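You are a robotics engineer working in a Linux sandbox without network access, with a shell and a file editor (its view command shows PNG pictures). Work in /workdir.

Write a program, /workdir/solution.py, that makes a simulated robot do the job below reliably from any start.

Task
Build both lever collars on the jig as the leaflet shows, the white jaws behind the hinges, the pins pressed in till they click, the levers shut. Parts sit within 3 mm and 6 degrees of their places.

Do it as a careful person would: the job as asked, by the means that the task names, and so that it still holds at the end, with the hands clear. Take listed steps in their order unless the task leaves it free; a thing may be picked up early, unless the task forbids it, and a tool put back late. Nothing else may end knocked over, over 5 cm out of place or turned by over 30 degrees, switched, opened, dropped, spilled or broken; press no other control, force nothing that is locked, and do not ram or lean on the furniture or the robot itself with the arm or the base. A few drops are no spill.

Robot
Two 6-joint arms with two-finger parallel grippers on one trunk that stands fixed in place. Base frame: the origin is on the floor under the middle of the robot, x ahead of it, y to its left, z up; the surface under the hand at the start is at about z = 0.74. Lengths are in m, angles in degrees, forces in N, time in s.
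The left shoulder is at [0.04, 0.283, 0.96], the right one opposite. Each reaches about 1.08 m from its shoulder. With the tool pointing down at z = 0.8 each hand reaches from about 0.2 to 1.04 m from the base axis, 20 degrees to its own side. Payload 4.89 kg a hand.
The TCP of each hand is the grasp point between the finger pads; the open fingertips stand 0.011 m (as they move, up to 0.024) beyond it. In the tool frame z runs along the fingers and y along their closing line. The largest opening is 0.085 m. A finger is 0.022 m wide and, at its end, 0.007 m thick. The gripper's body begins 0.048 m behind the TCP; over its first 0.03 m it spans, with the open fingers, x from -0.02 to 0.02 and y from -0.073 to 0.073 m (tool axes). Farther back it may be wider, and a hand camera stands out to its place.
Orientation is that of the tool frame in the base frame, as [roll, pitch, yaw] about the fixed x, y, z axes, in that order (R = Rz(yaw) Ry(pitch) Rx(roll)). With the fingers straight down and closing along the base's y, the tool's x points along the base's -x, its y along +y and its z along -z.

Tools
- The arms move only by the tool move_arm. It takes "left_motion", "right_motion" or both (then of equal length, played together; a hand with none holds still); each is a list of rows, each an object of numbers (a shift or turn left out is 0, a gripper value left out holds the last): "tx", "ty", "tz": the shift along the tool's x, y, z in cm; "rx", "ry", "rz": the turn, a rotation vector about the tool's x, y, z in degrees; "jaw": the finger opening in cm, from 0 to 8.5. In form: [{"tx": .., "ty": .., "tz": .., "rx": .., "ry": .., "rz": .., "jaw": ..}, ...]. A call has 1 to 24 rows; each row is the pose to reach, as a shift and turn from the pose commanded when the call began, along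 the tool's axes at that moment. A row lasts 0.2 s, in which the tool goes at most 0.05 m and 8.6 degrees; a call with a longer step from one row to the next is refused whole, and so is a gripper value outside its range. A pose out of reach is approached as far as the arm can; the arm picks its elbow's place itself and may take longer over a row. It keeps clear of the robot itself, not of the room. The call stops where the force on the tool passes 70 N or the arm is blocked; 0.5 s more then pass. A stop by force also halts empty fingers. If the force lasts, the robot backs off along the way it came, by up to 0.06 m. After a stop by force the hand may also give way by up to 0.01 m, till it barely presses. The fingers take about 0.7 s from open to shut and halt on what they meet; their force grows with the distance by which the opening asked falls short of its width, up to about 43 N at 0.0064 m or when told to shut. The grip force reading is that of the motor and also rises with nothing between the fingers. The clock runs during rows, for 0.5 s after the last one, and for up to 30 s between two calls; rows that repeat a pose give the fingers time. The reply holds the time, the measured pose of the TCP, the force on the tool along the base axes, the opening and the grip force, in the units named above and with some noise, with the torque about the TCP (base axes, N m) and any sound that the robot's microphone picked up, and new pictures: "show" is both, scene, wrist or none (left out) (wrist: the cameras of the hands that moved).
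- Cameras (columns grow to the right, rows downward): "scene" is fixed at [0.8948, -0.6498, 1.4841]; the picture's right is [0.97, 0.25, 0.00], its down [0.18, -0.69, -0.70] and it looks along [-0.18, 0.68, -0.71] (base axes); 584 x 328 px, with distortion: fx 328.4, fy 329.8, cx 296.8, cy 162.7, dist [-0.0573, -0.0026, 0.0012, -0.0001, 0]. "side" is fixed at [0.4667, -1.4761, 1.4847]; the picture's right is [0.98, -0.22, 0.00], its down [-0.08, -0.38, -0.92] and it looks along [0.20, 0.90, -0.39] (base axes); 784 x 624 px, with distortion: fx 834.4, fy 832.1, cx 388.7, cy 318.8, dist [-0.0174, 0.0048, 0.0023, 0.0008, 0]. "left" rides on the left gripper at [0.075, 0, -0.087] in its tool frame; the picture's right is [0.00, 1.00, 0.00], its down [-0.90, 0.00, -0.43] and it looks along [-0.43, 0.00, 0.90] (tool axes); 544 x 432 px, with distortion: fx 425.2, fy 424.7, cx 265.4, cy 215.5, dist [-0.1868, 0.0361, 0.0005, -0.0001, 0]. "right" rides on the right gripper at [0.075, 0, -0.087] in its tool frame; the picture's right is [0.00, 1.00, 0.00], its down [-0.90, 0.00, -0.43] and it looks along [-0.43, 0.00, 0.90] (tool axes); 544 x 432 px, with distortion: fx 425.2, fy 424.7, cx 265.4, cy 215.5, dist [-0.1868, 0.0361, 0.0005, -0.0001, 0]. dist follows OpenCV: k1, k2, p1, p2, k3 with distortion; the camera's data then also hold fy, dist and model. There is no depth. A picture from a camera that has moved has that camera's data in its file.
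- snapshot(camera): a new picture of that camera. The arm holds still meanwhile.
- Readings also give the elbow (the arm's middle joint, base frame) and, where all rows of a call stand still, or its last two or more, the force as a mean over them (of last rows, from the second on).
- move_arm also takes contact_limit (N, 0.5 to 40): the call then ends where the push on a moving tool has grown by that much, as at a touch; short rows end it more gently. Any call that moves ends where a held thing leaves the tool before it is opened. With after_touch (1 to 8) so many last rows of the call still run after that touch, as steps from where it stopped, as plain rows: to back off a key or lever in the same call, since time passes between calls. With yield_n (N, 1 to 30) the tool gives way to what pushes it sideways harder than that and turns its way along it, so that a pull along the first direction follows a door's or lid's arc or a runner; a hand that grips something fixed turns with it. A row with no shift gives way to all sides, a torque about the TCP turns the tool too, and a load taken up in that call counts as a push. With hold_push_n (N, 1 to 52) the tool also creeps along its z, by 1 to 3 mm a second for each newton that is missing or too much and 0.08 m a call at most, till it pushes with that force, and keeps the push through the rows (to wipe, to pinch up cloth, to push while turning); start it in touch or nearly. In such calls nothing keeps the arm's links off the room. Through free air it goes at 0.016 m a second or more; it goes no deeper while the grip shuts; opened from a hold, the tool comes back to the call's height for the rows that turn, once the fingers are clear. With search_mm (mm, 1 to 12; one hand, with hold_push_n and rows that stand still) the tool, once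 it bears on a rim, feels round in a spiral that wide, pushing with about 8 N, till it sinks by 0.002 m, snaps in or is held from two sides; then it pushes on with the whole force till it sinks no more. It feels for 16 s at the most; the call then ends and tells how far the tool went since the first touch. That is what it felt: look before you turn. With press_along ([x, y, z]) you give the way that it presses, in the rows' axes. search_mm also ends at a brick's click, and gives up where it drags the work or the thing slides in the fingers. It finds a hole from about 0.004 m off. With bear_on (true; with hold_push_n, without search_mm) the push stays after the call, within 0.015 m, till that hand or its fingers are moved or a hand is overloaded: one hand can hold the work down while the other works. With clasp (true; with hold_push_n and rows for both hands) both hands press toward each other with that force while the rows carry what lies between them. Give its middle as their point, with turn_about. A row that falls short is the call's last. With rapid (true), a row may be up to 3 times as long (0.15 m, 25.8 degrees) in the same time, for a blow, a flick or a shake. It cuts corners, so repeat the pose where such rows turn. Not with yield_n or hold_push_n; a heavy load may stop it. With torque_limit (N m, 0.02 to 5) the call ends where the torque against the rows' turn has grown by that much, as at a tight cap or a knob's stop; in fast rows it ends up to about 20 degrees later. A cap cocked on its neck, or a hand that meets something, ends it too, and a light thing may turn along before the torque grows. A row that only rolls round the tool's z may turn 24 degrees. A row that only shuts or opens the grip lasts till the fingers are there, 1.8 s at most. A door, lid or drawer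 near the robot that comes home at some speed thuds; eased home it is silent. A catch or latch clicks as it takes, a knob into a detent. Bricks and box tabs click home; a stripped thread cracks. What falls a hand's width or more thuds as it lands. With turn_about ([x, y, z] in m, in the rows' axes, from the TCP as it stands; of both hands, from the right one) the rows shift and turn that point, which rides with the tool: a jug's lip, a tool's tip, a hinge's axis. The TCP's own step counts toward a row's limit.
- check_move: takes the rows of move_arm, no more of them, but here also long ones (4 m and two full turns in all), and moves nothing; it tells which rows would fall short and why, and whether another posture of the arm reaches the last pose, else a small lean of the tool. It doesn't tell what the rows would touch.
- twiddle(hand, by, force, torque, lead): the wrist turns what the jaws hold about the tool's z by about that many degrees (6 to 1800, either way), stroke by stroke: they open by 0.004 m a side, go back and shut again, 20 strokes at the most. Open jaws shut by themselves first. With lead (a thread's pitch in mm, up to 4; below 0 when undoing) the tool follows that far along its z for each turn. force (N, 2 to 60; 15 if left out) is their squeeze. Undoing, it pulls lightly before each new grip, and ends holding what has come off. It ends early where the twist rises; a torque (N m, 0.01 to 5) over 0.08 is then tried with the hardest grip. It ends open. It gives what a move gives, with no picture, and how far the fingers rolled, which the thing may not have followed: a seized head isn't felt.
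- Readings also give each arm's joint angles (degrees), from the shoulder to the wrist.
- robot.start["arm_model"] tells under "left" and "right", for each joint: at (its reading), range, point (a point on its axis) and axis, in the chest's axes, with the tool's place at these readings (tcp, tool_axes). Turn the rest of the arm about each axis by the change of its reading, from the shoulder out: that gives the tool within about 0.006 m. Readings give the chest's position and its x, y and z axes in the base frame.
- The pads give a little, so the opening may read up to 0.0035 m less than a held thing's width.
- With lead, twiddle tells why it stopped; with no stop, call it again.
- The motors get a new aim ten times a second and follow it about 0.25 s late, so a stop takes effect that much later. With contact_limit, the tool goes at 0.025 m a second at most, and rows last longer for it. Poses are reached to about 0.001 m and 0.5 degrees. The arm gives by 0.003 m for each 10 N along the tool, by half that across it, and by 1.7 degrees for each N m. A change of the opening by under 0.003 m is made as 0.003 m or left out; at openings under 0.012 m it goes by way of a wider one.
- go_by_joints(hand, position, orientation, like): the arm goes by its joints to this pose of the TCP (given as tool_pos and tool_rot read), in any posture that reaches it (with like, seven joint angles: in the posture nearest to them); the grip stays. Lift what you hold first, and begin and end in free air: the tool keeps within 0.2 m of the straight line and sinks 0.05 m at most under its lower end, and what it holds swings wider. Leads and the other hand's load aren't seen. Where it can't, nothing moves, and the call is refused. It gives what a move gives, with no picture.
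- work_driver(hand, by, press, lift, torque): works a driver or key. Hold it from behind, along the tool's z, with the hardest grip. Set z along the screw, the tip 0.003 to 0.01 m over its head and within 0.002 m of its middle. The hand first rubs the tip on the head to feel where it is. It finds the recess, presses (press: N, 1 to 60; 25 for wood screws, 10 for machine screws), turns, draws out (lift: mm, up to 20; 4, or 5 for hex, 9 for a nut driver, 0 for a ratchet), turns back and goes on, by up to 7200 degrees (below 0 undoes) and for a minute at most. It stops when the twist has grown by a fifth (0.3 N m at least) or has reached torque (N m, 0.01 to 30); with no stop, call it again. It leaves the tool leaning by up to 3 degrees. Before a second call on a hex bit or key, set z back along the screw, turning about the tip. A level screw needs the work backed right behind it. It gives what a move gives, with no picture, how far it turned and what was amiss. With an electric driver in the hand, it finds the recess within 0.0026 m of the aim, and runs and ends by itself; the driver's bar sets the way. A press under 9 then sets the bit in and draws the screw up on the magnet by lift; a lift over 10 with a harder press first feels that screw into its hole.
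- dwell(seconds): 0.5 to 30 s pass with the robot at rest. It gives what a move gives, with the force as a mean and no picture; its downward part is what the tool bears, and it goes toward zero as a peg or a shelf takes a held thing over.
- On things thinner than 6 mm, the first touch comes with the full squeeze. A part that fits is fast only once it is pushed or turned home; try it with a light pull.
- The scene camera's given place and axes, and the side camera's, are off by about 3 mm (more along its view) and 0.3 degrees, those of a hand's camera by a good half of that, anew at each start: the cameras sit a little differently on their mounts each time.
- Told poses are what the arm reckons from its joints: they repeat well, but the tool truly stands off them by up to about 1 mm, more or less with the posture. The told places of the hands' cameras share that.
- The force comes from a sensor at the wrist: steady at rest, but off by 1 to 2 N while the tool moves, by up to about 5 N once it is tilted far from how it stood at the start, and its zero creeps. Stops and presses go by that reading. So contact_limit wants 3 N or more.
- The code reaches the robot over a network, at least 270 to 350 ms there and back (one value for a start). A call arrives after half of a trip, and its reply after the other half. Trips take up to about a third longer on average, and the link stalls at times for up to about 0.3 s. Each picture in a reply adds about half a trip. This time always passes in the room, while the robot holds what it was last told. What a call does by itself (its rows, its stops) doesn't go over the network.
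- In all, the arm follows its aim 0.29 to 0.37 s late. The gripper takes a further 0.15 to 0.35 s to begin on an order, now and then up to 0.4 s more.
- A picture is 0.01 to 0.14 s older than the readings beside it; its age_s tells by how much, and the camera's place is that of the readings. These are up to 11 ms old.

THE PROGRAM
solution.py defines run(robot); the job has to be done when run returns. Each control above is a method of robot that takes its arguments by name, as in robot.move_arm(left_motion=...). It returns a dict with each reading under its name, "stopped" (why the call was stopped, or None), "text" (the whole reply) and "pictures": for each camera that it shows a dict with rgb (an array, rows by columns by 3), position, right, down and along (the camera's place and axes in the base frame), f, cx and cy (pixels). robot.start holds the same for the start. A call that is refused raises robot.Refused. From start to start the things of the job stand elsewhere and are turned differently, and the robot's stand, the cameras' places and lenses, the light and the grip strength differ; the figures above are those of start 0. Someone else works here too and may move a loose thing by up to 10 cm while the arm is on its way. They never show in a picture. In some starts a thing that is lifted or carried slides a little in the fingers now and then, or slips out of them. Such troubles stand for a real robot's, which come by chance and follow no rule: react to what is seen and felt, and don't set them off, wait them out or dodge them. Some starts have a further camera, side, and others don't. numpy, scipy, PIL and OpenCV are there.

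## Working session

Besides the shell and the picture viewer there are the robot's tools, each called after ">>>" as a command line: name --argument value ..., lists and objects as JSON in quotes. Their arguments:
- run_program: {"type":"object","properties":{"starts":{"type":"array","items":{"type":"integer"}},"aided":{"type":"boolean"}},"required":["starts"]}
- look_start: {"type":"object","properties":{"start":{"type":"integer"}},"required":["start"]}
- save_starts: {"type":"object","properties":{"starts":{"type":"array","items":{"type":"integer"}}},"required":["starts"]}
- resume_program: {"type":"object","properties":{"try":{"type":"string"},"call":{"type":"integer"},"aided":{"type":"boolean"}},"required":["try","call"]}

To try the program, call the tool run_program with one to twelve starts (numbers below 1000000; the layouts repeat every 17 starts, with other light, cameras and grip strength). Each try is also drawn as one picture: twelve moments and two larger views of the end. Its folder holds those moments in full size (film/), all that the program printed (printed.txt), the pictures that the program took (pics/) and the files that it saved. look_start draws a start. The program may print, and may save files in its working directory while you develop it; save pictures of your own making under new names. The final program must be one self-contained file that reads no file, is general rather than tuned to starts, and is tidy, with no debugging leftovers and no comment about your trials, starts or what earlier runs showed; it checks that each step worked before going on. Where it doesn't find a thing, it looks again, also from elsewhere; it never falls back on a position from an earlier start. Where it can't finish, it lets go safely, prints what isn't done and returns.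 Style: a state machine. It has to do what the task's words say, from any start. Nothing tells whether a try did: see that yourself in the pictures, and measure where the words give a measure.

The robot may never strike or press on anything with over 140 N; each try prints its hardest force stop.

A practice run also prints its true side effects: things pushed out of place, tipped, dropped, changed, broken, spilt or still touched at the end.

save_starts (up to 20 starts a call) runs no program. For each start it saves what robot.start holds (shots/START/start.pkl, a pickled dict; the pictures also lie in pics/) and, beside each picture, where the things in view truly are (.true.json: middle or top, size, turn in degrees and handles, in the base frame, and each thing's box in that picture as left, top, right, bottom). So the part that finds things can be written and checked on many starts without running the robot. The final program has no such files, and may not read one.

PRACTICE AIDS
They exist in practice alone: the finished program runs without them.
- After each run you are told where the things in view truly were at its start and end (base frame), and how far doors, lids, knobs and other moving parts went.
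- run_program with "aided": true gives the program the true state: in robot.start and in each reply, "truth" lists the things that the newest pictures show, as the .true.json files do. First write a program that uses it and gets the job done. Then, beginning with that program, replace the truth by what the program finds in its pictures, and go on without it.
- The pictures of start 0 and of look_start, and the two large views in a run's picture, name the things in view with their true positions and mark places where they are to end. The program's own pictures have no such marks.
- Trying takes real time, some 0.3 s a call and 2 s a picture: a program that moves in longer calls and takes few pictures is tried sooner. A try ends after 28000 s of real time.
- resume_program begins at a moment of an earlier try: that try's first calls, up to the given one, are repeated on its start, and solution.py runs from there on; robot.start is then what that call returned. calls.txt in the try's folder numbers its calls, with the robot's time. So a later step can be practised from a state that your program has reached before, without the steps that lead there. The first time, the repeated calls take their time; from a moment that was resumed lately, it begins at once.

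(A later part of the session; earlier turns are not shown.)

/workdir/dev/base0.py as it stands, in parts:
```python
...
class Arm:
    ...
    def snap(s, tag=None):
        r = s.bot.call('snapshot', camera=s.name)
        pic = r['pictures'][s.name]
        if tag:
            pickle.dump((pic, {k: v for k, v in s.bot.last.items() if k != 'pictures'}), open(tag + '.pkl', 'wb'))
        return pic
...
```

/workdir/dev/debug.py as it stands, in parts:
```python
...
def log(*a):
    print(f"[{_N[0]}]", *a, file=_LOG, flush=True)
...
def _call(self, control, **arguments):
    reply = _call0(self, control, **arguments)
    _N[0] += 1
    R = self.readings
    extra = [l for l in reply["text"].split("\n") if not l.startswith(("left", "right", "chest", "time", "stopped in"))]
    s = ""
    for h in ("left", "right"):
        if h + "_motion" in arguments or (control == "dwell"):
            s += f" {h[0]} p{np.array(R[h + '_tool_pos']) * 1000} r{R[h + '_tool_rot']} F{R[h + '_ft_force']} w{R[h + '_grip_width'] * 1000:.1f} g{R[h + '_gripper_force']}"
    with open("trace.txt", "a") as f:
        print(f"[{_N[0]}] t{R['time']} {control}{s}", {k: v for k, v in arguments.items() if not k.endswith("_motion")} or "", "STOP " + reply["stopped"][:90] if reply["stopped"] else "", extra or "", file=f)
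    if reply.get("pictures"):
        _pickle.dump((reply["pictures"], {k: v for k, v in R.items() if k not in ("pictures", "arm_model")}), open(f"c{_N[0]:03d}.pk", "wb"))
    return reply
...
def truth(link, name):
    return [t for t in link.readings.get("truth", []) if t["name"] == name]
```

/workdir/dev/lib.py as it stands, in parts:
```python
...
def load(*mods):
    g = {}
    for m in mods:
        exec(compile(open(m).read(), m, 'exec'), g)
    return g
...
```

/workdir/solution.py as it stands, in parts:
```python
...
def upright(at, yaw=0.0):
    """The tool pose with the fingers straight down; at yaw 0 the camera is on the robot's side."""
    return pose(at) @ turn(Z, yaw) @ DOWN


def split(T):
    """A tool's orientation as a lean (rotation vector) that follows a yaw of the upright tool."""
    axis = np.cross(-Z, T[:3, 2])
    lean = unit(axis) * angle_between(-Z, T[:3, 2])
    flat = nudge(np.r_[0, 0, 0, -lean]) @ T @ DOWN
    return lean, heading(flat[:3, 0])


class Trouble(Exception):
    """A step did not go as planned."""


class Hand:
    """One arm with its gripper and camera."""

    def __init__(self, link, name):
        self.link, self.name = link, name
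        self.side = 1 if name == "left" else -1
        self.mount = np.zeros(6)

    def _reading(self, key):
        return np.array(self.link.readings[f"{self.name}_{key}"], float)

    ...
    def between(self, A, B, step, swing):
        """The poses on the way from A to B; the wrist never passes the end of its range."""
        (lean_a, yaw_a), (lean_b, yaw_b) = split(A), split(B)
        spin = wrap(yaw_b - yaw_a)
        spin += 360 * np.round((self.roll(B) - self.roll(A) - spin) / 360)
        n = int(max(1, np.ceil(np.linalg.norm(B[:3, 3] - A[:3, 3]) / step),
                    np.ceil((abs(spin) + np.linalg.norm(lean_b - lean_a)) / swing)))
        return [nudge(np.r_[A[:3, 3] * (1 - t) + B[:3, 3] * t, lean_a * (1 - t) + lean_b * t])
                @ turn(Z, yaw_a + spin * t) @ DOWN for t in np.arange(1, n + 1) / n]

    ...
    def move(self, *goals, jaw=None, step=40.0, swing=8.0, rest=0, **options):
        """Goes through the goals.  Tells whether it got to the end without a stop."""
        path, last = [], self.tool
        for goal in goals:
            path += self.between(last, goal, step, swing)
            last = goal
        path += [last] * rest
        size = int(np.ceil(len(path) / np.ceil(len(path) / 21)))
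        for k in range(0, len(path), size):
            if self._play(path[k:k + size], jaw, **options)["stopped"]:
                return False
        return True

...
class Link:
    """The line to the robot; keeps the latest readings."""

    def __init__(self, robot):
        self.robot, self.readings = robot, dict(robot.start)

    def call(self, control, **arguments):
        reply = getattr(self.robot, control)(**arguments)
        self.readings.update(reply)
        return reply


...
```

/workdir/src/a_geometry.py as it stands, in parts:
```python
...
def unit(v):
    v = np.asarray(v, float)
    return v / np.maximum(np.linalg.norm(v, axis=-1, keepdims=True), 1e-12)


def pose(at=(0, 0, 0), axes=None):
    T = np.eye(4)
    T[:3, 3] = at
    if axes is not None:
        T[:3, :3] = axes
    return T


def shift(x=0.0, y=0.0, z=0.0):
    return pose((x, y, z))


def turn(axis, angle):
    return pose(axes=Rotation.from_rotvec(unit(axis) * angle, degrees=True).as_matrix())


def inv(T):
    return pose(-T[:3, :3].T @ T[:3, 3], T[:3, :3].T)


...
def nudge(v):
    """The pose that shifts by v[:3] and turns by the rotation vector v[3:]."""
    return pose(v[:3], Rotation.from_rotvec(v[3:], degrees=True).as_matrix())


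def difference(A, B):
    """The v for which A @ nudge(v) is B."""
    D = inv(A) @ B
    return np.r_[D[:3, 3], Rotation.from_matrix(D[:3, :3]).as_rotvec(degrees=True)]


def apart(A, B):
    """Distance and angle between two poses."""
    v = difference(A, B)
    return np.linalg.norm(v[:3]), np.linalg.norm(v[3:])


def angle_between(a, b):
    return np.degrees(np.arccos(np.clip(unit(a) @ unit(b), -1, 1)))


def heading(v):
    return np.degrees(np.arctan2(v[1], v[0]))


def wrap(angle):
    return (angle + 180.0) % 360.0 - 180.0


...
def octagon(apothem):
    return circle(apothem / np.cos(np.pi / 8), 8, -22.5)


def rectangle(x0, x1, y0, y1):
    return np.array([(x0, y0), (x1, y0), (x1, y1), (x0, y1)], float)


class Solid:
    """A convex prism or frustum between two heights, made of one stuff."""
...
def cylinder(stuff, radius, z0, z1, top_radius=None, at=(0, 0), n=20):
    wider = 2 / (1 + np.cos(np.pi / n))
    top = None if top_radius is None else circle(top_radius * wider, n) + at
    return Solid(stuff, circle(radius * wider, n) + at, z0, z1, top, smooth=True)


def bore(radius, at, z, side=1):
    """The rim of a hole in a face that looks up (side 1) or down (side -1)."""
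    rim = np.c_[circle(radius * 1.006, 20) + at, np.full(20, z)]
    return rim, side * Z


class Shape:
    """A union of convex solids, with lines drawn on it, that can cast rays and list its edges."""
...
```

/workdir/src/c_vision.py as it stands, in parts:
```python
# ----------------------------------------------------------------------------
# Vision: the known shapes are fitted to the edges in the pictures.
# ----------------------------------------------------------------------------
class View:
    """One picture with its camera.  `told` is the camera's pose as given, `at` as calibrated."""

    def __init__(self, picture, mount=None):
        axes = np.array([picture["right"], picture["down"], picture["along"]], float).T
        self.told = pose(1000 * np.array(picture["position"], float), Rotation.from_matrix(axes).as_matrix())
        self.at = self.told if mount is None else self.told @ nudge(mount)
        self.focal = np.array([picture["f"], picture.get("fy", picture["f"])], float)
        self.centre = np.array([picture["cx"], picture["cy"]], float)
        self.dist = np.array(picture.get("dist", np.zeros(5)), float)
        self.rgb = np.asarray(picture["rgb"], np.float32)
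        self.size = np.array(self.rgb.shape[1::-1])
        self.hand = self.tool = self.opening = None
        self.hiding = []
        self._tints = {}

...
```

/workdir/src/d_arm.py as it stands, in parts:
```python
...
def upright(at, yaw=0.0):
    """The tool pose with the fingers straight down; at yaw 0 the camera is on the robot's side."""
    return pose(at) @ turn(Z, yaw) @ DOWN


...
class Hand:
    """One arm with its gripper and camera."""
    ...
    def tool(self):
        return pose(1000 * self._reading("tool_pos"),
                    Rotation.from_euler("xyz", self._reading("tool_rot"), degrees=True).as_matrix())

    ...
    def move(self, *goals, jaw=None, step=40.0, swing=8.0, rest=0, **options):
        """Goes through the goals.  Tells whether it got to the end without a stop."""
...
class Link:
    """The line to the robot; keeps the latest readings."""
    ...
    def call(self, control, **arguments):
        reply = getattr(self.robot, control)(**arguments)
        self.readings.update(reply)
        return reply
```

View /workdir/v/a.png

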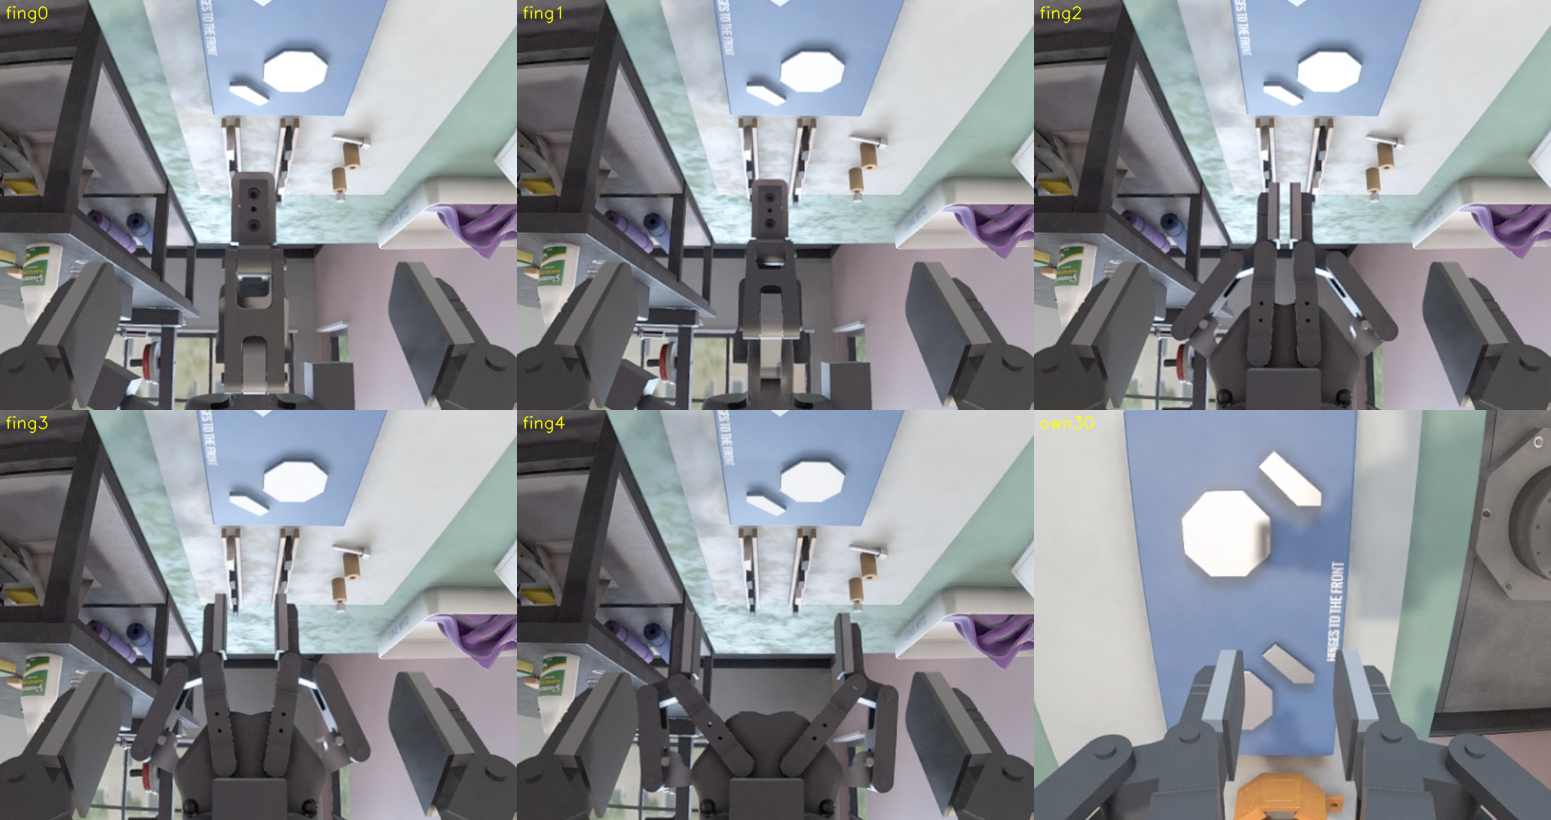

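```bash
cd /workdir; cat > dev/e6.py <<'E'
def run(robot):
    link = Link(robot); R = Hand(link, 'right')
    G = upright((780, -120, 860), 0); R.move(G, rest=2)
    def rows(ds, **kw):
        Rm = G[:3, :3]
        link.call('move_arm', right_motion=[dict(zip(('tx', 'ty', 'tz'), map(float, Rm.T @ np.array(d, float) / 10))) for d in ds], **kw)
    c = G[:3, 3].copy()
    def go(tag, ds, **kw):
        nonlocal c
        rows(ds, **kw); c = c + ds[-1]
        log(tag, np.array(ds[-1]), 'meas-G', R.tool[:3, 3] - G[:3, 3], 'meas-sum', R.tool[:3, 3] - c, difference(G, R.tool)[3:])
    for k in range(4): go('zero', [(0, 0, 0)])
    for k in range(6): go('x+', [(.25, 0, 0)])
    for k in range(6): go('x-', [(-.25, 0, 0)])
    for k in range(4): go('y+', [(0, .5, 0)])
    for k in range(4): go('y-', [(0, -.5, 0)])
    for k in range(5): go('dn', [(0, 0, -3 * i) for i in range(1, 6)]); go('up', [(0, 0, 15)])
    for k in range(4): go('dncl', [(0, 0, -1.5 * i) for i in range(1, 11)], contact_limit=4); go('up', [(0, 0, 15)])
    for k in range(4): go('loop', [(3, 3, 0), (0, 0, 0)])
    for k in range(4): go('loop-', [(-3, -3, 0), (0, 0, 0)])
    for k in range(4): go('rest', [(0, 0, 0)] * 6)
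    for k in range(4): go('far', [(20, 0, 20), (20, 30, 20), (0, 0, 20), (0, 0, 10), (0, 0, 0)])
    for k in range(6): go('fix', [G[:3, 3] - R.tool[:3, 3]] * 3)
E
cat src/a_geometry.py dev/shapes0.py src/c_vision.py src/d_arm.py dev/debug.py dev/e6.py > solution.py
```

```text
(no output)
```

>>> run_program --starts '[3]' --aided true

```text
start 3: the program ran to its end; ended at 97 s after 65 calls; force stops 0; side effects: none; picture: runs/009_start3/film.png
truly, at the start (base frame, m): collar ring middle [0.746, 0.12, 0.77], turned 180.0 degrees; clamp jaw middle [0.729, -0.24, 0.767], turned 0.0 degrees; rubber pad middle [0.729, -0.29, 0.767], turned 0.0 degrees; rubber pad middle [0.729, -0.34, 0.767], turned 0.0 degrees; rubber pad middle [0.729, -0.39, 0.767], turned 0.0 degrees; cam lever middle [0.885, 0.11, 0.764], turned -180.0 degrees; collar ring middle [0.7, 0.282, 0.77], turned -47.0 degrees; clamp jaw middle [0.789, -0.34, 0.767], turned 0.0 degrees; rubber pad middle [0.789, -0.39, 0.767], turned 0.0 degrees; rubber pad middle [0.789, -0.24, 0.767], turned 0.0 degrees; rubber pad middle [0.789, -0.29, 0.767], turned 0.0 degrees; cam lever middle [0.885, 0.232, 0.764], turned 11.0 degrees; hinge pin middle [0.865, -0.27, 0.774], turned -90.0 degrees; hinge pin middle [0.865, -0.34, 0.774], turned -90.0 degrees; collar jig middle [0.777, -0.07, 0.762], turned -90.0 degrees; collar board middle [0.815, -0.07, 0.761], turned -90.0 degrees
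truly, at the end (base frame, m): collar ring middle [0.746, 0.12, 0.77], turned 180.0 degrees; clamp jaw middle [0.729, -0.24, 0.767], turned 0.0 degrees; rubber pad middle [0.729, -0.29, 0.767], turned 0.0 degrees; rubber pad middle [0.729, -0.34, 0.767], turned 0.0 degrees; rubber pad middle [0.729, -0.39, 0.767], turned 0.0 degrees; cam lever middle [0.885, 0.11, 0.764], turned -180.0 degrees; collar ring middle [0.7, 0.282, 0.77], turned -47.0 degrees; clamp jaw middle [0.789, -0.34, 0.767], turned 0.0 degrees; rubber pad middle [0.789, -0.39, 0.767], turned 0.0 degrees; rubber pad middle [0.789, -0.24, 0.767], turned 0.0 degrees; rubber pad middle [0.789, -0.29, 0.767], turned 0.0 degrees; cam lever middle [0.885, 0.232, 0.764], turned 11.0 degrees; hinge pin middle [0.865, -0.27, 0.774], turned -90.0 degrees; hinge pin middle [0.865, -0.34, 0.774], turned -90.0 degrees; collar jig middle [0.777, -0.07, 0.762], turned -90.0 degrees; collar board middle [0.815, -0.07, 0.761], turned -90.0 degrees
```

```bash
cd /workdir; cat runs/009_*/log.txt | sed 's/  */ /g' | cut -c1-140
```

```text
[2] zero [0 0 0] meas-G [ 0. -0.4 -0.4] meas-sum [ 0. -0.4 -0.4] [0.1 0.1 0.1]
[3] zero [0 0 0] meas-G [ 0. -0.4 -0.4] meas-sum [ 0. -0.4 -0.4] [0.1 0.1 0.1]
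[4] zero [0 0 0] meas-G [ 0. -0.4 -0.4] meas-sum [ 0. -0.4 -0.4] [0.1 0.1 0.1]
[5] zero [0 0 0] meas-G [ 0. -0.4 -0.4] meas-sum [ 0. -0.4 -0.4] [0.1 0.1 0.1]
[6] x+ [0.25 0. 0. ] meas-G [ 0. -0.4 -0.4] meas-sum [-0.25 -0.4 -0.4 ] [0.1 0.1 0.1]
[7] x+ [0.25 0. 0. ] meas-G [ 0. -0.4 -0.4] meas-sum [-0.5 -0.4 -0.4] [0.1 0.1 0.1]
[8] x+ [0.25 0. 0. ] meas-G [ 1. 0.2 -0.7] meas-sum [ 0.25 0.2 -0.7 ] [0.1 0.1 0.1]
[9] x+ [0.25 0. 0. ] meas-G [ 1.1 0.1 -0.5] meas-sum [ 0.1 0.1 -0.5] [0.1 0.1 0.1]
[10] x+ [0.25 0. 0. ] meas-G [ 1.1 0.1 -0.5] meas-sum [-0.15 0.1 -0.5 ] [0.1 0.1 0.1]
[11] x+ [0.25 0. 0. ] meas-G [ 1.1 0.1 -0.5] meas-sum [-0.4 0.1 -0.5] [0.1 0.1 0.1]
[12] x- [-0.25 0. 0. ] meas-G [ 1.1 0.1 -0.5] meas-sum [-0.15 0.1 -0.5 ] [0.1 0.1 0.1]
[13] x- [-0.25 0. 0. ] meas-G [ 1.1 0.1 -0.5] meas-sum [ 0.1 0.1 -0.5] [0.1 0.1 0.1]
[14] x- [-0.25 0. 0. ] meas-G [ 1.1 0.1 -0.5] meas-sum [ 0.35 0.1 -0.5 ] [0.1 0.1 0.1]
[15] x- [-0.25 0. 0. ] meas-G [ 1.1 0.1 -0.5] meas-sum [ 0.6 0.1 -0.5] [0.1 0.1 0.1]
[16] x- [-0.25 0. 0. ] meas-G [ 0.1 -0.2 -0.1] meas-sum [-0.15 -0.2 -0.1 ] [0.1 0.1 0.1]
[17] x- [-0.25 0. 0. ] meas-G [ 0. -0.3 -0.3] meas-sum [ 0. -0.3 -0.3] [0.1 0.1 0.1]
[18] y+ [0. 0.5 0. ] meas-G [ 0.1 0.6 -0.6] meas-sum [ 0.1 0.1 -0.6] [0.1 0.1 0.1]
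[19] y+ [0. 0.5 0. ] meas-G [ 0.2 0.5 -0.5] meas-sum [ 0.2 -0.5 -0.5] [0.1 0.1 0.1]
[20] y+ [0. 0.5 0. ] meas-G [ 0.6 1.4 -0.7] meas-sum [ 0.6 -0.1 -0.7] [0.1 0.1 0.1]
[21] y+ [0. 0.5 0. ] meas-G [-0.3 2. -0.2] meas-sum [-0.3 0. -0.2] [0.1 0.1 0.1]
[22] y- [ 0. -0.5 0. ] meas-G [-0.4 2. -0.4] meas-sum [-0.4 0.5 -0.4] [0.1 0.1 0.1]
[23] y- [ 0. -0.5 0. ] meas-G [ 0.2 0.8 -0.4] meas-sum [ 0.2 -0.2 -0.4] [0.1 0.1 0.1]
[24] y- [ 0. -0.5 0. ] meas-G [ 0.2 0.8 -0.4] meas-sum [ 0.2 0.3 -0.4] [0.1 0.1 0.1]
[25] y- [ 0. -0.5 0. ] meas-G [ 0. -0.1 -0.2] meas-sum [ 0. -0.1 -0.2] [0.1 0.1 0.1]
[26] dn [ 0 0 -15] meas-G [ -0.1 -0.2 -15.1] meas-sum [-0.1 -0.2 -0.1] [0.1 0.1 0.1]
[27] up [ 0 0 15] meas-G [-0.3 -0.2 -0.1] meas-sum [-0.3 -0.2 -0.1] [0.1 0.1 0.1]
[28] dn [ 0 0 -15] meas-G [ 0. -0.1 -15.2] meas-sum [ 0. -0.1 -0.2] [0.1 0.1 0.1]
[29] up [ 0 0 15] meas-G [ 0. -0.2 -0.9] meas-sum [ 0. -0.2 -0.9] [0.1 0.1 0.1]
[30] dn [ 0 0 -15] meas-G [ -0.2 0. -15.5] meas-sum [-0.2 0. -0.5] [0.1 0.1 0.1]
[31] up [ 0 0 15] meas-G [-0.3 0. -0.5] meas-sum [-0.3 0. -0.5] [0.1 0.1 0.1]
[32] dn [ 0 0 -15] meas-G [ 0.2 0.1 -15.2] meas-sum [ 0.2 0.1 -0.2] [0.1 0.1 0.1]
[33] up [ 0 0 15] meas-G [ 0.2 -0.2 -0.4] meas-sum [ 0.2 -0.2 -0.4] [0.1 0.1 0.1]
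[34] dn [ 0 0 -15] meas-G [ 0.4 0.2 -15.1] meas-sum [ 0.4 0.2 -0.1] [0.1 0.1 0.1]
[35] up [ 0 0 15] meas-G [ 0.3 -0.2 -0.2] meas-sum [ 0.3 -0.2 -0.2] [0.1 0.1 0.1]
[36] dncl [ 0. 0. -15.] meas-G [ 0.1 0.2 -15.2] meas-sum [ 0.1 0.2 -0.2] [0.1 0.1 0.1]
[37] up [ 0 0 15] meas-G [ 0. 0.2 -0.7] meas-sum [ 0. 0.2 -0.7] [0.1 0.1 0.1]
[38] dncl [ 0. 0. -15.] meas-G [ 0.2 0.2 -15. ] meas-sum [0.2 0.2 0. ] [0.1 0.1 0.1]
[39] up [ 0 0 15] meas-G [0.1 0.1 0. ] meas-sum [0.1 0.1 0. ] [0.1 0.1 0.1]
[40] dncl [ 0. 0. -15.] meas-G [ 0. 0.5 -15.4] meas-sum [ 0. 0.5 -0.4] [0.1 0.1 0.1]
[41] up [ 0 0 15] meas-G [ 0. 0.4 -0.2] meas-sum [ 0. 0.4 -0.2] [0.1 0.1 0.1]
[42] dncl [ 0. 0. -15.] meas-G [ 0.2 0.6 -15.4] meas-sum [ 0.2 0.6 -0.4] [0.1 0.1 0.1]
[43] up [ 0 0 15] meas-G [-0.1 0.5 -0.3] meas-sum [-0.1 0.5 -0.3] [0.1 0.1 0.1]
[44] loop [0 0 0] meas-G [-0.3 0.1 0.2] meas-sum [-0.3 0.1 0.2] [0.1 0.1 0.1]
[45] loop [0 0 0] meas-G [ 0.2 -0.3 -0.5] meas-sum [ 0.2 -0.3 -0.5] [0.1 0.1 0.1]
[46] loop [0 0 0] meas-G [ 0.6 0.1 -0.5] meas-sum [ 0.6 0.1 -0.5] [0.1 0.1 0.1]
[47] loop [0 0 0] meas-G [0.4 0. 0.2] meas-sum [0.4 0. 0.2] [0.1 0. 0.1]
[48] loop- [0 0 0] meas-G [ 0.2 0. -0.8] meas-sum [ 0.2 0. -0.8] [0.1 0.1 0.1]
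[49] loop- [0 0 0] meas-G [ 0.1 0.1 -0.8] meas-sum [ 0.1 0.1 -0.8] [0.1 0.1 0.1]
[50] loop- [0 0 0] meas-G [ 0.1 0.1 -0.4] meas-sum [ 0.1 0.1 -0.4] [0.1 0.1 0.1]
[51] loop- [0 0 0] meas-G [ 0.3 0.1 -0.2] meas-sum [ 0.3 0.1 -0.2] [0.1 0.1 0.1]
[52] rest [0 0 0] meas-G [ 0.3 0.1 -0.1] meas-sum [ 0.3 0.1 -0.1] [0.1 0.1 0.1]
[53] rest [0 0 0] meas-G [ 0.3 0.1 -0.1] meas-sum [ 0.3 0.1 -0.1] [0.1 0.1 0.1]
[54] rest [0 0 0] meas-G [ 0.3 0.1 -0.1] meas-sum [ 0.3 0.1 -0.1] [0.1 0.1 0.1]
[55] rest [0 0 0] meas-G [ 0.3 0.1 -0.1] meas-sum [ 0.3 0.1 -0.1] [0.1 0.1 0.1]
[56] far [0 0 0] meas-G [ 0.3 0.1 -0.3] meas-sum [ 0.3 0.1 -0.3] [0.1 0.1 0.1]
[57] far [0 0 0] meas-G [ 0.1 0.2 -0.7] meas-sum [ 0.1 0.2 -0.7] [0.1 0.1 0.1]
[58] far [0 0 0] meas-G [ 0.2 0.1 -0.5] meas-sum [ 0.2 0.1 -0.5] [0.1 0.1 0.1]
[59] far [0 0 0] meas-G [-0.1 -0.1 0. ] meas-sum [-0.1 -0.1 0. ] [0.1 0.1 0.1]
[60] fix [0.1 0.1 0. ] meas-G [ 0. 0.1 -0.4] meas-sum [-0.1 0. -0.4] [0.1 0.1 0.1]
[61] fix [ 0. -0.1 0.4] meas-G [ 0. 0.1 -0.4] meas-sum [-0.1 0.1 -0.8] [0.1 0.1 0.1]
[62] fix [ 0. -0.1 0.4] meas-G [ 0. -0.1 0.8] meas-sum [-0.1 0. 0. ] [0.1 0.1 0.1]
[63] fix [ 0. 0.1 -0.8] meas-G [-0.1 0.1 -0.3] meas-sum [-0.2 0.1 -0.3] [0.1 0.1 0.1]
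[64] fix [ 0.1 -0.1 0.3] meas-G [-0.1 0.1 -0.2] meas-sum [-0.3 0.2 -0.5] [0.1 0.1 0.1]
[65] fix [ 0.1 -0.1 0.2] meas-G [ 0.8 -0.2 0.7] meas-sum [ 0.5 -0. 0.2] [0.1 0.1 0.1]
```

```bash
cd /workdir
cat > src/b_parts.py <<'E'

# ----------------------------------------------------------------------------
# The shapes of the things of the job and of the gripper.
# ----------------------------------------------------------------------------

ORANGE, BLUE, WOOD, BLACK, WHITE, STEEL, PALE, FINGER = range(1, 9)
FEATURELESS = (STEEL,)

BOARD_THICKNESS, JIG_THICKNESS, RIB_HEIGHT = 12.0, 14.0, 5.0
RING_HEIGHT, LEDGE_HEIGHT, PAD_HEIGHT, LEVER_HEIGHT = 36.0, 5.0, 31.0, 25.0
PIN_LENGTH, HEAD_HEIGHT, HOLDER_HEIGHT = 44.0, 8.5, 29.5
HINGE = shift(46.5)                                      # in the ring's frame
SLOTS = [turn(Z, a) @ shift(28.6, 0, LEDGE_HEIGHT) for a in (0, 180, 90, -90)]
BOSSES = [shift(8, y) @ turn(Z, 180) for y in (65, -50)]  # in the jig's frame
JIG_ON_BOARD = shift(-38, 0, JIG_THICKNESS)
RACKS, HOLDERS = (-86, -26), ((50, -200), (50, -270))    # in the board's frame
RACK_PLACES = [shift(x, -170 - 50 * k) for x in RACKS for k in range(4)]


def ring_shape(outer=37.5, thin=32.4, thick=25.8, foot=0.0, top=35.8, ledge=4.8, lug=9.5, end=54.5):
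    def wall(a, b):
        return np.array([(a, -a), (b, -b), (b, b), (a, a)]) * (1, np.tan(np.pi / 8))
    solids = [Solid(ORANGE, wall(thick if k % 2 else thin, outer), foot, top, place=turn(Z, 45 * k)) for k in range(8)]
    solids += [Solid(ORANGE, wall(thick, thin), foot, ledge, place=turn(Z, 90 * k)) for k in range(4)]
    solids += [Solid(ORANGE, rectangle(outer, end, -lug, lug), z0, z1) for z0, z1 in ((foot, 4.7), (31.1, top))]
    return Shape(solids, [bore(3.3, HINGE[:2, 3], z) for z in (4.7, top)])


def lever_shape(foot=0.5, top=24.4, radius=7.4):
    outer = [(5.1, 5), (2, 20.9), (-21.9, 41.8), (-33, 56.6)]
    inner = [(-2.7, 5), (-5.4, 17.9), (-26.7, 37.7), (-36.9, 53.9)]
    arm = [Solid(BLACK, [outer[k], outer[k + 1], inner[k + 1], inner[k]], foot, top) for k in range(3)]
    return Shape([cylinder(BLACK, radius, foot, top)] + arm, [bore(3.3, (0, 0), top), bore(3.3, (0, 0), foot, -1)])


def pad_shape(stuff, half=3.3, back=12.3, front=9.0, foot=0.5, top=30.5):
    return Shape([Solid(stuff, [(-half, -front), (half, -back), (half, back), (-half, front)], foot, top)])


def pin_shape(radius=2.85, head=6.0, point=1.5, taper=3.0, neck=PIN_LENGTH - HEAD_HEIGHT, top=PIN_LENGTH):
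    return Shape([cylinder(STEEL, point, 0, taper, radius), cylinder(STEEL, radius, taper, neck),
                  cylinder(STEEL, head, neck, top)])


def jig_shape(boss=24.6, top=RIB_HEIGHT, x=62.5, y=120.0):
    rib = [(52.2, 16.6), (52.2, 23.4), (27.1, 45.8), (18.7, 37.3), (38.9, 16.6)]
    return Shape([Solid(BLUE, rectangle(-x, x, -y, y), -JIG_THICKNESS, 0)]
                 + [Solid(STEEL, foot, 0, top, place=place) for place in BOSSES for foot in (octagon(boss), rib)])


def board_shape(gap=4.7, rail=9.4, height=12.0, near=-145.0, far=-345.0):
    rails = [Solid(WOOD, rectangle(x + s * gap, x + s * rail, far, near), 0, height) for x in RACKS for s in (-1, 1)]
    holders = [cylinder(WOOD, 9, 0, HOLDER_HEIGHT, at=at) for at in HOLDERS]
    return Shape([Solid(PALE, rectangle(-140, 140, -360, 360), -BOARD_THICKNESS, 0)] + rails + holders,
                 [bore(3.3, at, HOLDER_HEIGHT) for at in HOLDERS])


def fingertip(opening):
    """How far the fingertips stand beyond the TCP."""
    return np.sqrt(57.5 ** 2 - (opening / 2 - 5.5) ** 2) - 33


def gripper_boxes(opening):
    """Boxes (low and high corner) that hold the gripper, in the tool's frame.  The first two are the pads."""
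    h, t = opening / 2, fingertip(opening)
    finger = [((-11, h, t - 38), (11, h + 7, t)),
              ((-9, h + 7, t - 38), (9, h + 13.5, t - 6)),
              ((-20, h, t - 60), (20, h + 31, t - 38)),
              ((-20, min(h, 8), t - 72), (20, min(h + 46, 73), min(t - 54, -44 if h > 8 else 0)))]
    boxes = [np.sort(np.array(box) * (1, side, 1), 0) for box in finger for side in (1, -1)]
    return np.array(boxes + [((-20, -73, -110), (20, 73, -46)), ((-38, -44, -170), (38, 44, -60)),
                             ((38, -23, -125), (106, 23, -76))], float)


def box_shape(stuff, boxes):
    return Shape([Solid(stuff, rectangle(a[0], b[0], a[1], b[1]), a[2], b[2]) for a, b in boxes])
E
cat > src/d_arm.py <<'E'

# ----------------------------------------------------------------------------
# The arms.
# ----------------------------------------------------------------------------

DOWN = np.diag([-1.0, 1.0, -1.0, 1.0])
CAMERA = shift(75, 0, -87) @ turn(Y, -25.5) @ turn(Z, 90)    # a hand camera in its tool's frame


def upright(at, yaw=0.0):
    """The tool pose with the fingers straight down; at yaw 0 the camera is on the robot's side."""
    return pose(at) @ turn(Z, yaw) @ DOWN


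def lean_and_yaw(T):
    """A tool's orientation as a lean (rotation vector) that follows a yaw of the upright tool."""
    lean = unit(np.cross(-Z, T[:3, 2])) * angle_between(-Z, T[:3, 2])
    return lean, heading((nudge(np.r_[0, 0, 0, -lean]) @ T @ DOWN)[:3, 0])


class Trouble(Exception):
    """A step did not go as planned."""


class Link:
    """The line to the robot; keeps the latest readings."""

    def __init__(self, robot):
        self.robot, self.readings = robot, dict(robot.start)

    def call(self, control, **arguments):
        reply = getattr(self.robot, control)(**arguments)
        self.readings.update(reply)
        return reply


class Posture:
    """How an arm stands with its tool at a pose."""

    def __init__(self, hand, T):
        along = T[:3, 2]
        wrist = T[:3, 3] - 242 * along
        reach = wrist - hand.shoulder
        azimuth = np.arctan2(reach[1], reach[0]) - np.arcsin(hand.offset / max(np.hypot(*reach[:2]), 200))
        across = np.array([-np.sin(azimuth), np.cos(azimuth), 0])
        link = unit(cross(along, across))
        knuckle = wrist - 100 * link
        self.stretch = np.linalg.norm(knuckle - hand.offset * across - hand.shoulder)
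        self.roll = np.degrees(np.arctan2(T[:3, 1] @ link, -T[:3, 0] @ link))
        self.bend = np.degrees(np.arccos(min(abs(along @ across), 1)))
        self.joints = np.array([wrist, knuckle, knuckle - hand.offset * across])

    @property
    def strain(self):
        """0 in an easy posture, growing toward the arm's limits and infinite beyond them."""
        if not (330 < self.stretch < 809 and abs(self.roll) < 168 and self.bend > 14):
            return np.inf
        return max(self.stretch - 775, 0) / 15 + max(abs(self.roll) - 140, 0) / 20 + max(35 - self.bend, 0) / 15


class Hand:
    """One arm with its gripper and camera."""

    def __init__(self, link, name):
        self.link, self.name = link, name
        model = link.readings["arm_model"][name]
        points = 1000 * (np.array(model["point"]) + link.readings["chest position"])
        self.shoulder, self.offset = points[0], (points[-1] - points[0]) @ model["axis"][1]
        self.mount = np.zeros(6)
        self.aim, self.variance = self.tool, 1.0

    def _reading(self, key):
        return np.array(self.link.readings[f"{self.name}_{key}"], float)

    @property
    def tool(self):
        return pose(1000 * self._reading("tool_pos"),
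                    Rotation.from_euler("xyz", self._reading("tool_rot"), degrees=True).as_matrix())

    @property
    def force(self):
        return self._reading("ft_force")

    @property
    def opening(self):
        return 1000 * float(self._reading("grip_width"))

    def between(self, A, B, step=40.0, swing=8.0):
        """The poses on the way from A to B; the wrist never passes the end of its range."""
        (lean_a, yaw_a), (lean_b, yaw_b) = lean_and_yaw(A), lean_and_yaw(B)
        spin = wrap(yaw_b - yaw_a)
        spin += 360 * np.round((Posture(self, B).roll - Posture(self, A).roll - spin) / 360)
        n = int(max(1, np.ceil(np.linalg.norm(B[:3, 3] - A[:3, 3]) / step),
                    np.ceil((abs(spin) + np.linalg.norm(lean_b - lean_a)) / swing)))
        return [nudge(np.r_[A[:3, 3] * (1 - t) + B[:3, 3] * t, lean_a * (1 - t) + lean_b * t])
                @ turn(Z, yaw_a + spin * t) @ DOWN for t in np.arange(1, n + 1) / n]

    def play(self, poses, jaw=None, **options):
        """One call through these poses.  Keeps track of the pose that the arm has been told to hold."""
        rows = [dict(zip(("tx", "ty", "tz", "rx", "ry", "rz"), map(float, difference(self.aim, T) / (10, 10, 10, 1, 1, 1))))
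                for T in poses]
        if jaw is not None:
            rows = [dict(row, jaw=float(np.clip(jaw, 0, 85)) / 10) for row in rows]
        reply = self.link.call("move_arm", **{self.name + "_motion": rows}, **options)
        way, off = max(apart(self.aim, T)[0] for T in poses), difference(poses[-1], self.tool)
        if reply["stopped"] or np.abs(off).max() > 1.5:
            self.aim, self.variance = self.tool, 0.3
        elif way > 2:
            self.variance += (0.002 * way) ** 2 + 0.003
            gain = self.variance / (self.variance + 0.07)
            self.aim, self.variance = poses[-1] @ nudge(off * np.repeat((gain, 0.4), 3)), self.variance * (1 - gain)
        else:
            self.aim = poses[-1]
        return reply

    def move(self, *goals, jaw=None, step=40.0, swing=8.0, **options):
        """Goes through the goals.  Tells whether it got to the end without a stop."""
        path = []
        for start, goal in zip((self.aim,) + goals, goals):
            path += self.between(start, goal, step, swing)
        size = int(np.ceil(len(path) / np.ceil(len(path) / 21)))
        return not any(self.play(path[k:k + size], jaw, **options)["stopped"] for k in range(0, len(path), size))

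    def grip(self, width):
        self.play([self.aim], width)
        return self.opening

    def look(self):
        view = View(self.link.call("snapshot", camera=self.name)["pictures"][self.name], self.mount)
        view.hand, view.tool, view.opening = self, view.told @ inv(CAMERA), self.opening
        return view
E
python - <<'E'
import re
s=open('src/a_geometry.py').read()
s=s.replace('''def pose(at=''','''def cross(a, b):
    return np.array([a[1] * b[2] - a[2] * b[1], a[2] * b[0] - a[0] * b[2], a[0] * b[1] - a[1] * b[0]])


def pose(at=''',1)
open('src/a_geometry.py','w').write(s)
import sys; sys.path.insert(0,'dev'); from lib import *
g=load('src/a_geometry.py','src/b_parts.py','src/c_vision.py','src/d_arm.py'); globals().update(g)
np.set_printoptions(precision=3,suppress=True)
D=[]
for f in glob.glob('runs/008_*/c*.pk'):
    p,R=pickle.load(open(f,'rb'))
    class Rb: start=dict(R,arm_model=pickle.load(open('shots/0/start.pkl','rb'))['arm_model'])
    for n in p:
        h=Hand(Link(Rb),n); v=View(p[n]); D.append(difference(h.tool@CAMERA,v.told))
        P=Posture(h,h.tool)
        if len(D)%12==0: print(n,P.stretch,P.roll,P.bend,R[n+'_joint angles'])
print(np.median(D,0),np.std(D,0)); print({k:v for k,v in p[n].items() if k!='rgb'})
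E
```

```text
left 544.915490451707 40.491926354484974 65.40678847630406 [3.5, 28.5, 0.0, 96.4, 150.7, 65.4, -40.5]
right 816.6326408747483 -68.26323020066344 89.70430175284973 [21.6, 80.0, 0.0, 1.7, 82.9, 90.2, -68.3]
left 545.1796373424384 40.418801297059666 65.43906091902728 [3.6, 28.5, 0.0, 96.3, 150.7, 65.5, -40.5]
left 516.8149646193008 35.70765982461964 67.49308871663855 [8.7, 25.5, 0.0, 101.7, 154.8, 67.5, -35.7]
left 516.7450477568349 35.67688193242023 67.5079217896901 [8.7, 25.5, 0.0, 101.7, 154.8, 67.5, -35.7]
right 710.7513609217601 -68.82348975233026 89.72025807259075 [21.2, 51.2, 0.0, 59.2, 110.5, 89.7, -68.8]
[ 0.065 -0.112 -0.164  0.024 -0.04   0.011] [0.378 0.391 0.272 0.035 0.055 0.033]
{'position': array([0.633, 0.177, 0.983]), 'right': array([ 0.767,  0.641, -0.005]), 'down': array([ 0.319, -0.374,  0.871]), 'along': array([ 0.556, -0.67 , -0.492]), 'f': 425.2, 'cx': 265.4, 'cy': 215.5, 'fy': 424.7, 'dist': array([-0.187,  0.036,  0.001, -0.   ,  0.   ]), 'model': 'radial', 'age_s': 0.037}
```

```bash
cd /workdir; python - <<'E'
import sys; sys.path.insert(0,'dev'); from lib import *
g=load('src/a_geometry.py','src/b_parts.py','src/c_vision.py','src/d_arm.py'); globals().update(g)
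np.set_printoptions(precision=2,suppress=True,linewidth=200)
for f in sorted(glob.glob('runs/008_start0/c*.pk'))[:22]:
    p,R=pickle.load(open(f,'rb'))
    class Rb: start=dict(R,arm_model=pickle.load(open('shots/0/start.pkl','rb'))['arm_model'])
    for n in p:
        h=Hand(Link(Rb),n); v=View(p[n]); print(f[-7:],n,p[n]['position'].tolist(),p[n]['right'].tolist(),h.tool[:3,3],difference(h.tool,v.told@inv(CAMERA)))
for k in range(6):
    s=pickle.load(open(f'shots/{k}/start.pkl','rb'))
    class Rb: start=s
    for n in('left','right'):
        h=Hand(Link(Rb),n); v=View(s['pictures'][n]); print(k,n,difference(h.tool,v.told@inv(CAMERA)))
E
```

```text
c017.pk left [0.7594, 0.0444, 0.9131] [0.0029, 1.0, 0.0055] [834.3  44.5 826.2] [ 0.05  0.16  0.23 -0.01 -0.    0.07]
c022.pk left [0.7594, 0.0452, 0.8857] [0.0028, 1.0, -0.0027] [834.6  44.9 799.1] [ 0.14 -0.15  0.34  0.06  0.06  0.06]
c027.pk left [0.7603, 0.0444, 0.9433] [0.0026, 1.0, 0.0061] [835.1  44.8 856.3] [-0.02 -0.06  0.16  0.05  0.02  0.05]
c040.pk right [0.8051, -0.0301, 0.9363] [-1.0, 0.0026, 0.0015] [805.9  45.1 849.2] [ 0.22  0.74 -0.08 -0.09  0.01  0.05]
c041.pk left [0.6823, 0.2276, 0.983] [0.7641, 0.6451, -0.0021] [754.4 142.3 955.2] [ 0.48 -0.12  0.1   0.07  0.05  0.04]
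c043.pk left [0.6823, 0.2276, 0.983] [0.7641, 0.6451, -0.0021] [754.4 142.3 955.2] [ 0.47 -0.13  0.1   0.07  0.05  0.04]
c046.pk right [0.8055, -0.0297, 0.9631] [-1.0, 0.0025, 0.0015] [806.4  44.9 875.5] [-0.37  0.85 -0.58  0.01  0.02  0.04]
c057.pk right [0.8556, -0.0358, 0.938] [-0.9998, 0.0022, -0.0216] [858.4  39.4 851.3] [-0.11  0.76 -0.01 -0.06 -0.01  0.02]
c058.pk left [0.6827, 0.2266, 0.983] [0.7642, 0.645, -0.0022] [754.5 141.5 955. ] [ 0.07 -0.04  0.14  0.08  0.05  0.04]
c060.pk left [0.6827, 0.2267, 0.983] [0.7641, 0.6451, -0.0022] [754.5 141.5 955. ] [0.14 0.04 0.09 0.08 0.05 0.03]
c065.pk right [0.8536, -0.0352, 0.9396] [-0.9999, 0.0019, -0.0169] [856.3  40.2 852.3] [ 0.26  1.08 -0.46 -0.03  0.01  0.01]
c077.pk right [0.7576, 0.0737, 0.9353] [0.0016, 1.0, -0.0028] [834.7  73.2 848.9] [ 1.15  0.14 -0.24  0.06  0.07  0.09]
c078.pk left [0.6826, 0.2265, 0.9831] [0.7641, 0.6451, -0.0022] [754.5 141.4 955. ] [ 0.07 -0.11  0.02  0.08  0.05  0.03]
c080.pk left [0.6826, 0.2265, 0.9831] [0.7642, 0.645, -0.0022] [754.5 141.4 955. ] [ 0.07 -0.11  0.02  0.08  0.05  0.04]
c083.pk right [0.758, 0.0732, 0.9302] [0.0019, 1.0, 0.0044] [834.4  73.3 843. ] [ 1.34  0.14 -0.25  0.05  0.06  0.01]
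c094.pk right [0.7586, 0.017, 0.9362] [0.0008, 1.0, 0.0031] [834.9  16.8 849. ] [ 1.19  0.41 -0.29  0.02  0.03  0.05]
c095.pk left [0.6827, 0.2266, 0.983] [0.7641, 0.6451, -0.0022] [754.5 141.5 954.9] [ 0.02 -0.03  0.06  0.08  0.05  0.03]
c097.pk left [0.6827, 0.2266, 0.983] [0.7642, 0.645, -0.0022] [754.5 141.5 955. ] [ 0.07 -0.04  0.14  0.08  0.05  0.03]
c100.pk right [0.7589, 0.0173, 0.9637] [0.0007, 1.0, -0.0046] [834.7  16.6 876. ] [ 1.12  0.24 -0.43  0.07  0.11  0.04]
c106.pk left [0.9911, 0.2027, 0.9585] [-0.6692, -0.743, -0.0005] [935.1 253.  872. ] [-0.04 -0.14  0.23 -0.07 -0.01  0.01]
c114.pk left [0.991, 0.2024, 0.9284] [-0.6694, -0.7429, 0.001] [935.7 252.4 841.2] [-0.13  0.21  0.07 -0.05  0.01  0.02]
c120.pk left [0.7874, -0.0623, 0.8983] [-0.9501, -0.3116, 0.0081] [763.2   8.6 811.3] [ 0.09 -0.19  0.15 -0.07  0.02  0.04]
0 left [-0.01  0.06 -0.02  0.    0.06 -0.01]
0 right [ 1.3   0.3  -0.32  0.04  0.06  0.  ]
1 left [ 0.1   0.17 -0.02 -0.04  0.06 -0.08]
1 right [-0.85  0.7  -0.26 -0.09  0.03 -0.09]
2 left [ 0.03 -0.1   0.01  0.06  0.08  0.06]
2 right [ 0.61  1.09 -0.01  0.01  0.07  0.08]
3 left [-0.02 -0.13  0.08 -0.02 -0.01  0.07]
3 right [-0.85  0.11 -0.07  0.02  0.    0.02]
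4 left [ 0.27 -0.2   0.14  0.04  0.11 -0.02]
4 right [-0.16  0.96 -0.07  0.06  0.03  0.05]
5 left [ 0.09 -0.15  0.39  0.08 -0.01  0.09]
5 right [-1.14 -0.34 -0.45  0.05  0.04  0.1 ]
```

```bash
cd /workdir
python - <<'E'
s=open('src/d_arm.py').read()
a=s.index('    def look(self):')
s=s[:a]+'''    def view(self, picture):
        """A picture of this hand's camera, placed by the tool's reading."""
        view = View(picture)
        view.tool = pose(self.tool[:3, 3], (view.at @ inv(CAMERA))[:3, :3])
        view.hand, view.opening, view.at = self, self.opening, view.tool @ CAMERA @ nudge(self.mount)
        return view

    def look(self):
        return self.view(self.play([self.aim], show="wrist")["pictures"][self.name])
'''
open('src/d_arm.py','w').write(s)
s=open('src/c_vision.py').read()
s=s.replace('''    """One picture with its camera.  `told` is the camera's pose as given, `at` as calibrated."""

    def __init__(self, picture, mount=None):''','''    """One picture with its camera."""

    def __init__(self, picture):''').replace('''        self.told = pose(1000 * np.array(picture["position"], float), Rotation.from_matrix(axes).as_matrix())
        self.at = self.told if mount is None else self.told @ nudge(mount)
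''','''        self.at = pose(1000 * np.array(picture["position"], float), Rotation.from_matrix(axes).as_matrix())
''')
open('src/c_vision.py','w').write(s)
s=open('dev/debug.py').read()
s=s.replace('''if k not in ("pictures", "arm_model")}''','''if k not in ("pictures",)}''')
open('dev/debug.py','w').write(s)
E
cat > dev/e7.py <<'E'
def look_pose(target, distance, yaw, tilt=0):
    T = turn(Z, yaw) @ turn(Y, -tilt) @ DOWN
    C = T @ CAMERA
    return pose(target - distance * C[:3, :3] @ unit((0, -.08, 1)) - C[:3, 3]) @ T
def run(robot):
    link = Link(robot); L, R = Hand(link, 'left'), Hand(link, 'right')
    blue = []
    for n in ('left', 'right'):
        v = View(robot.start['pictures'][n])
    js = truth(link, 'collar jig')
    J = np.array(js[0]['centre']) * (1000, 1000, 0) if js else np.array([827., -120, 0])
    J[2] = 760
    def see(h, tag, p, d, yaw):
        for tilt in (0, 10, 20):
            T = look_pose(J + p, d, yaw, tilt)
            if Posture(h, T).strain < 9: break
        else: log('skip', tag); return
        h.move(T); h.look(); log(tag, h.name, yaw, tilt, difference(T, h.tool))
    R.move(upright((520, -420, 1020)))
    for y, yaws in ((380, (-40, 30)), (220, (30, -45))):
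        for yaw in yaws: see(L, 'survey', (30, y, 0), 330, yaw)
    for yaw, d in ((-45, 260), (10, 190), (-90, 190)): see(L, 'jig', (0, 40, 0), d, yaw)
    if J[0] < 800:
        for z in (60, 130):
            for yaw in (-150, -60, 30, 120):
                T = upright(J + (-20, 50, z), yaw)
                if Posture(L, T).strain < 9: L.move(T); L.look(); log('cal', 'left')
        L.move(upright(J + (-45, 100, 45), 0), jaw=0); L.move(upright(J + (-45, 100, 25), 0), step=2, contact_limit=4); L.play([L.aim] * 5, hold_push_n=4); log('touch', 'left', L.tool[2, 3], L.opening)
        L.move(shift(z=100) @ L.aim)
    L.move(upright((520, 420, 1020)))
    for yaw in (-35, 45): see(R, 'survey', (30, -245, 0), 300, yaw)
    for yaw, d in ((45, 260), (-10, 190), (90, 190)): see(R, 'jig', (0, -30, 0), d, yaw)
    if J[0] < 800:
        for z in (60, 130):
            for yaw in (150, 60, -30, -120):
                T = upright(J + (-20, -40, z), yaw)
                if Posture(R, T).strain < 9: R.move(T); R.look(); log('cal', 'right')
        R.move(upright(J + (-45, -105, 45), 0), jaw=0); R.move(upright(J + (-45, -105, 25), 0), step=2, contact_limit=4); R.play([R.aim] * 5, hold_push_n=4); log('touch', 'right', R.tool[2, 3], R.opening)
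        R.move(shift(z=100) @ R.aim)
    for yaw in (-35, 45): see(R, 'pins', (88, -235, 0), 190, yaw)
E
cat src/a_geometry.py src/b_parts.py src/c_vision.py src/d_arm.py dev/debug.py dev/e7.py > solution.py
```

```text
(no output)
```

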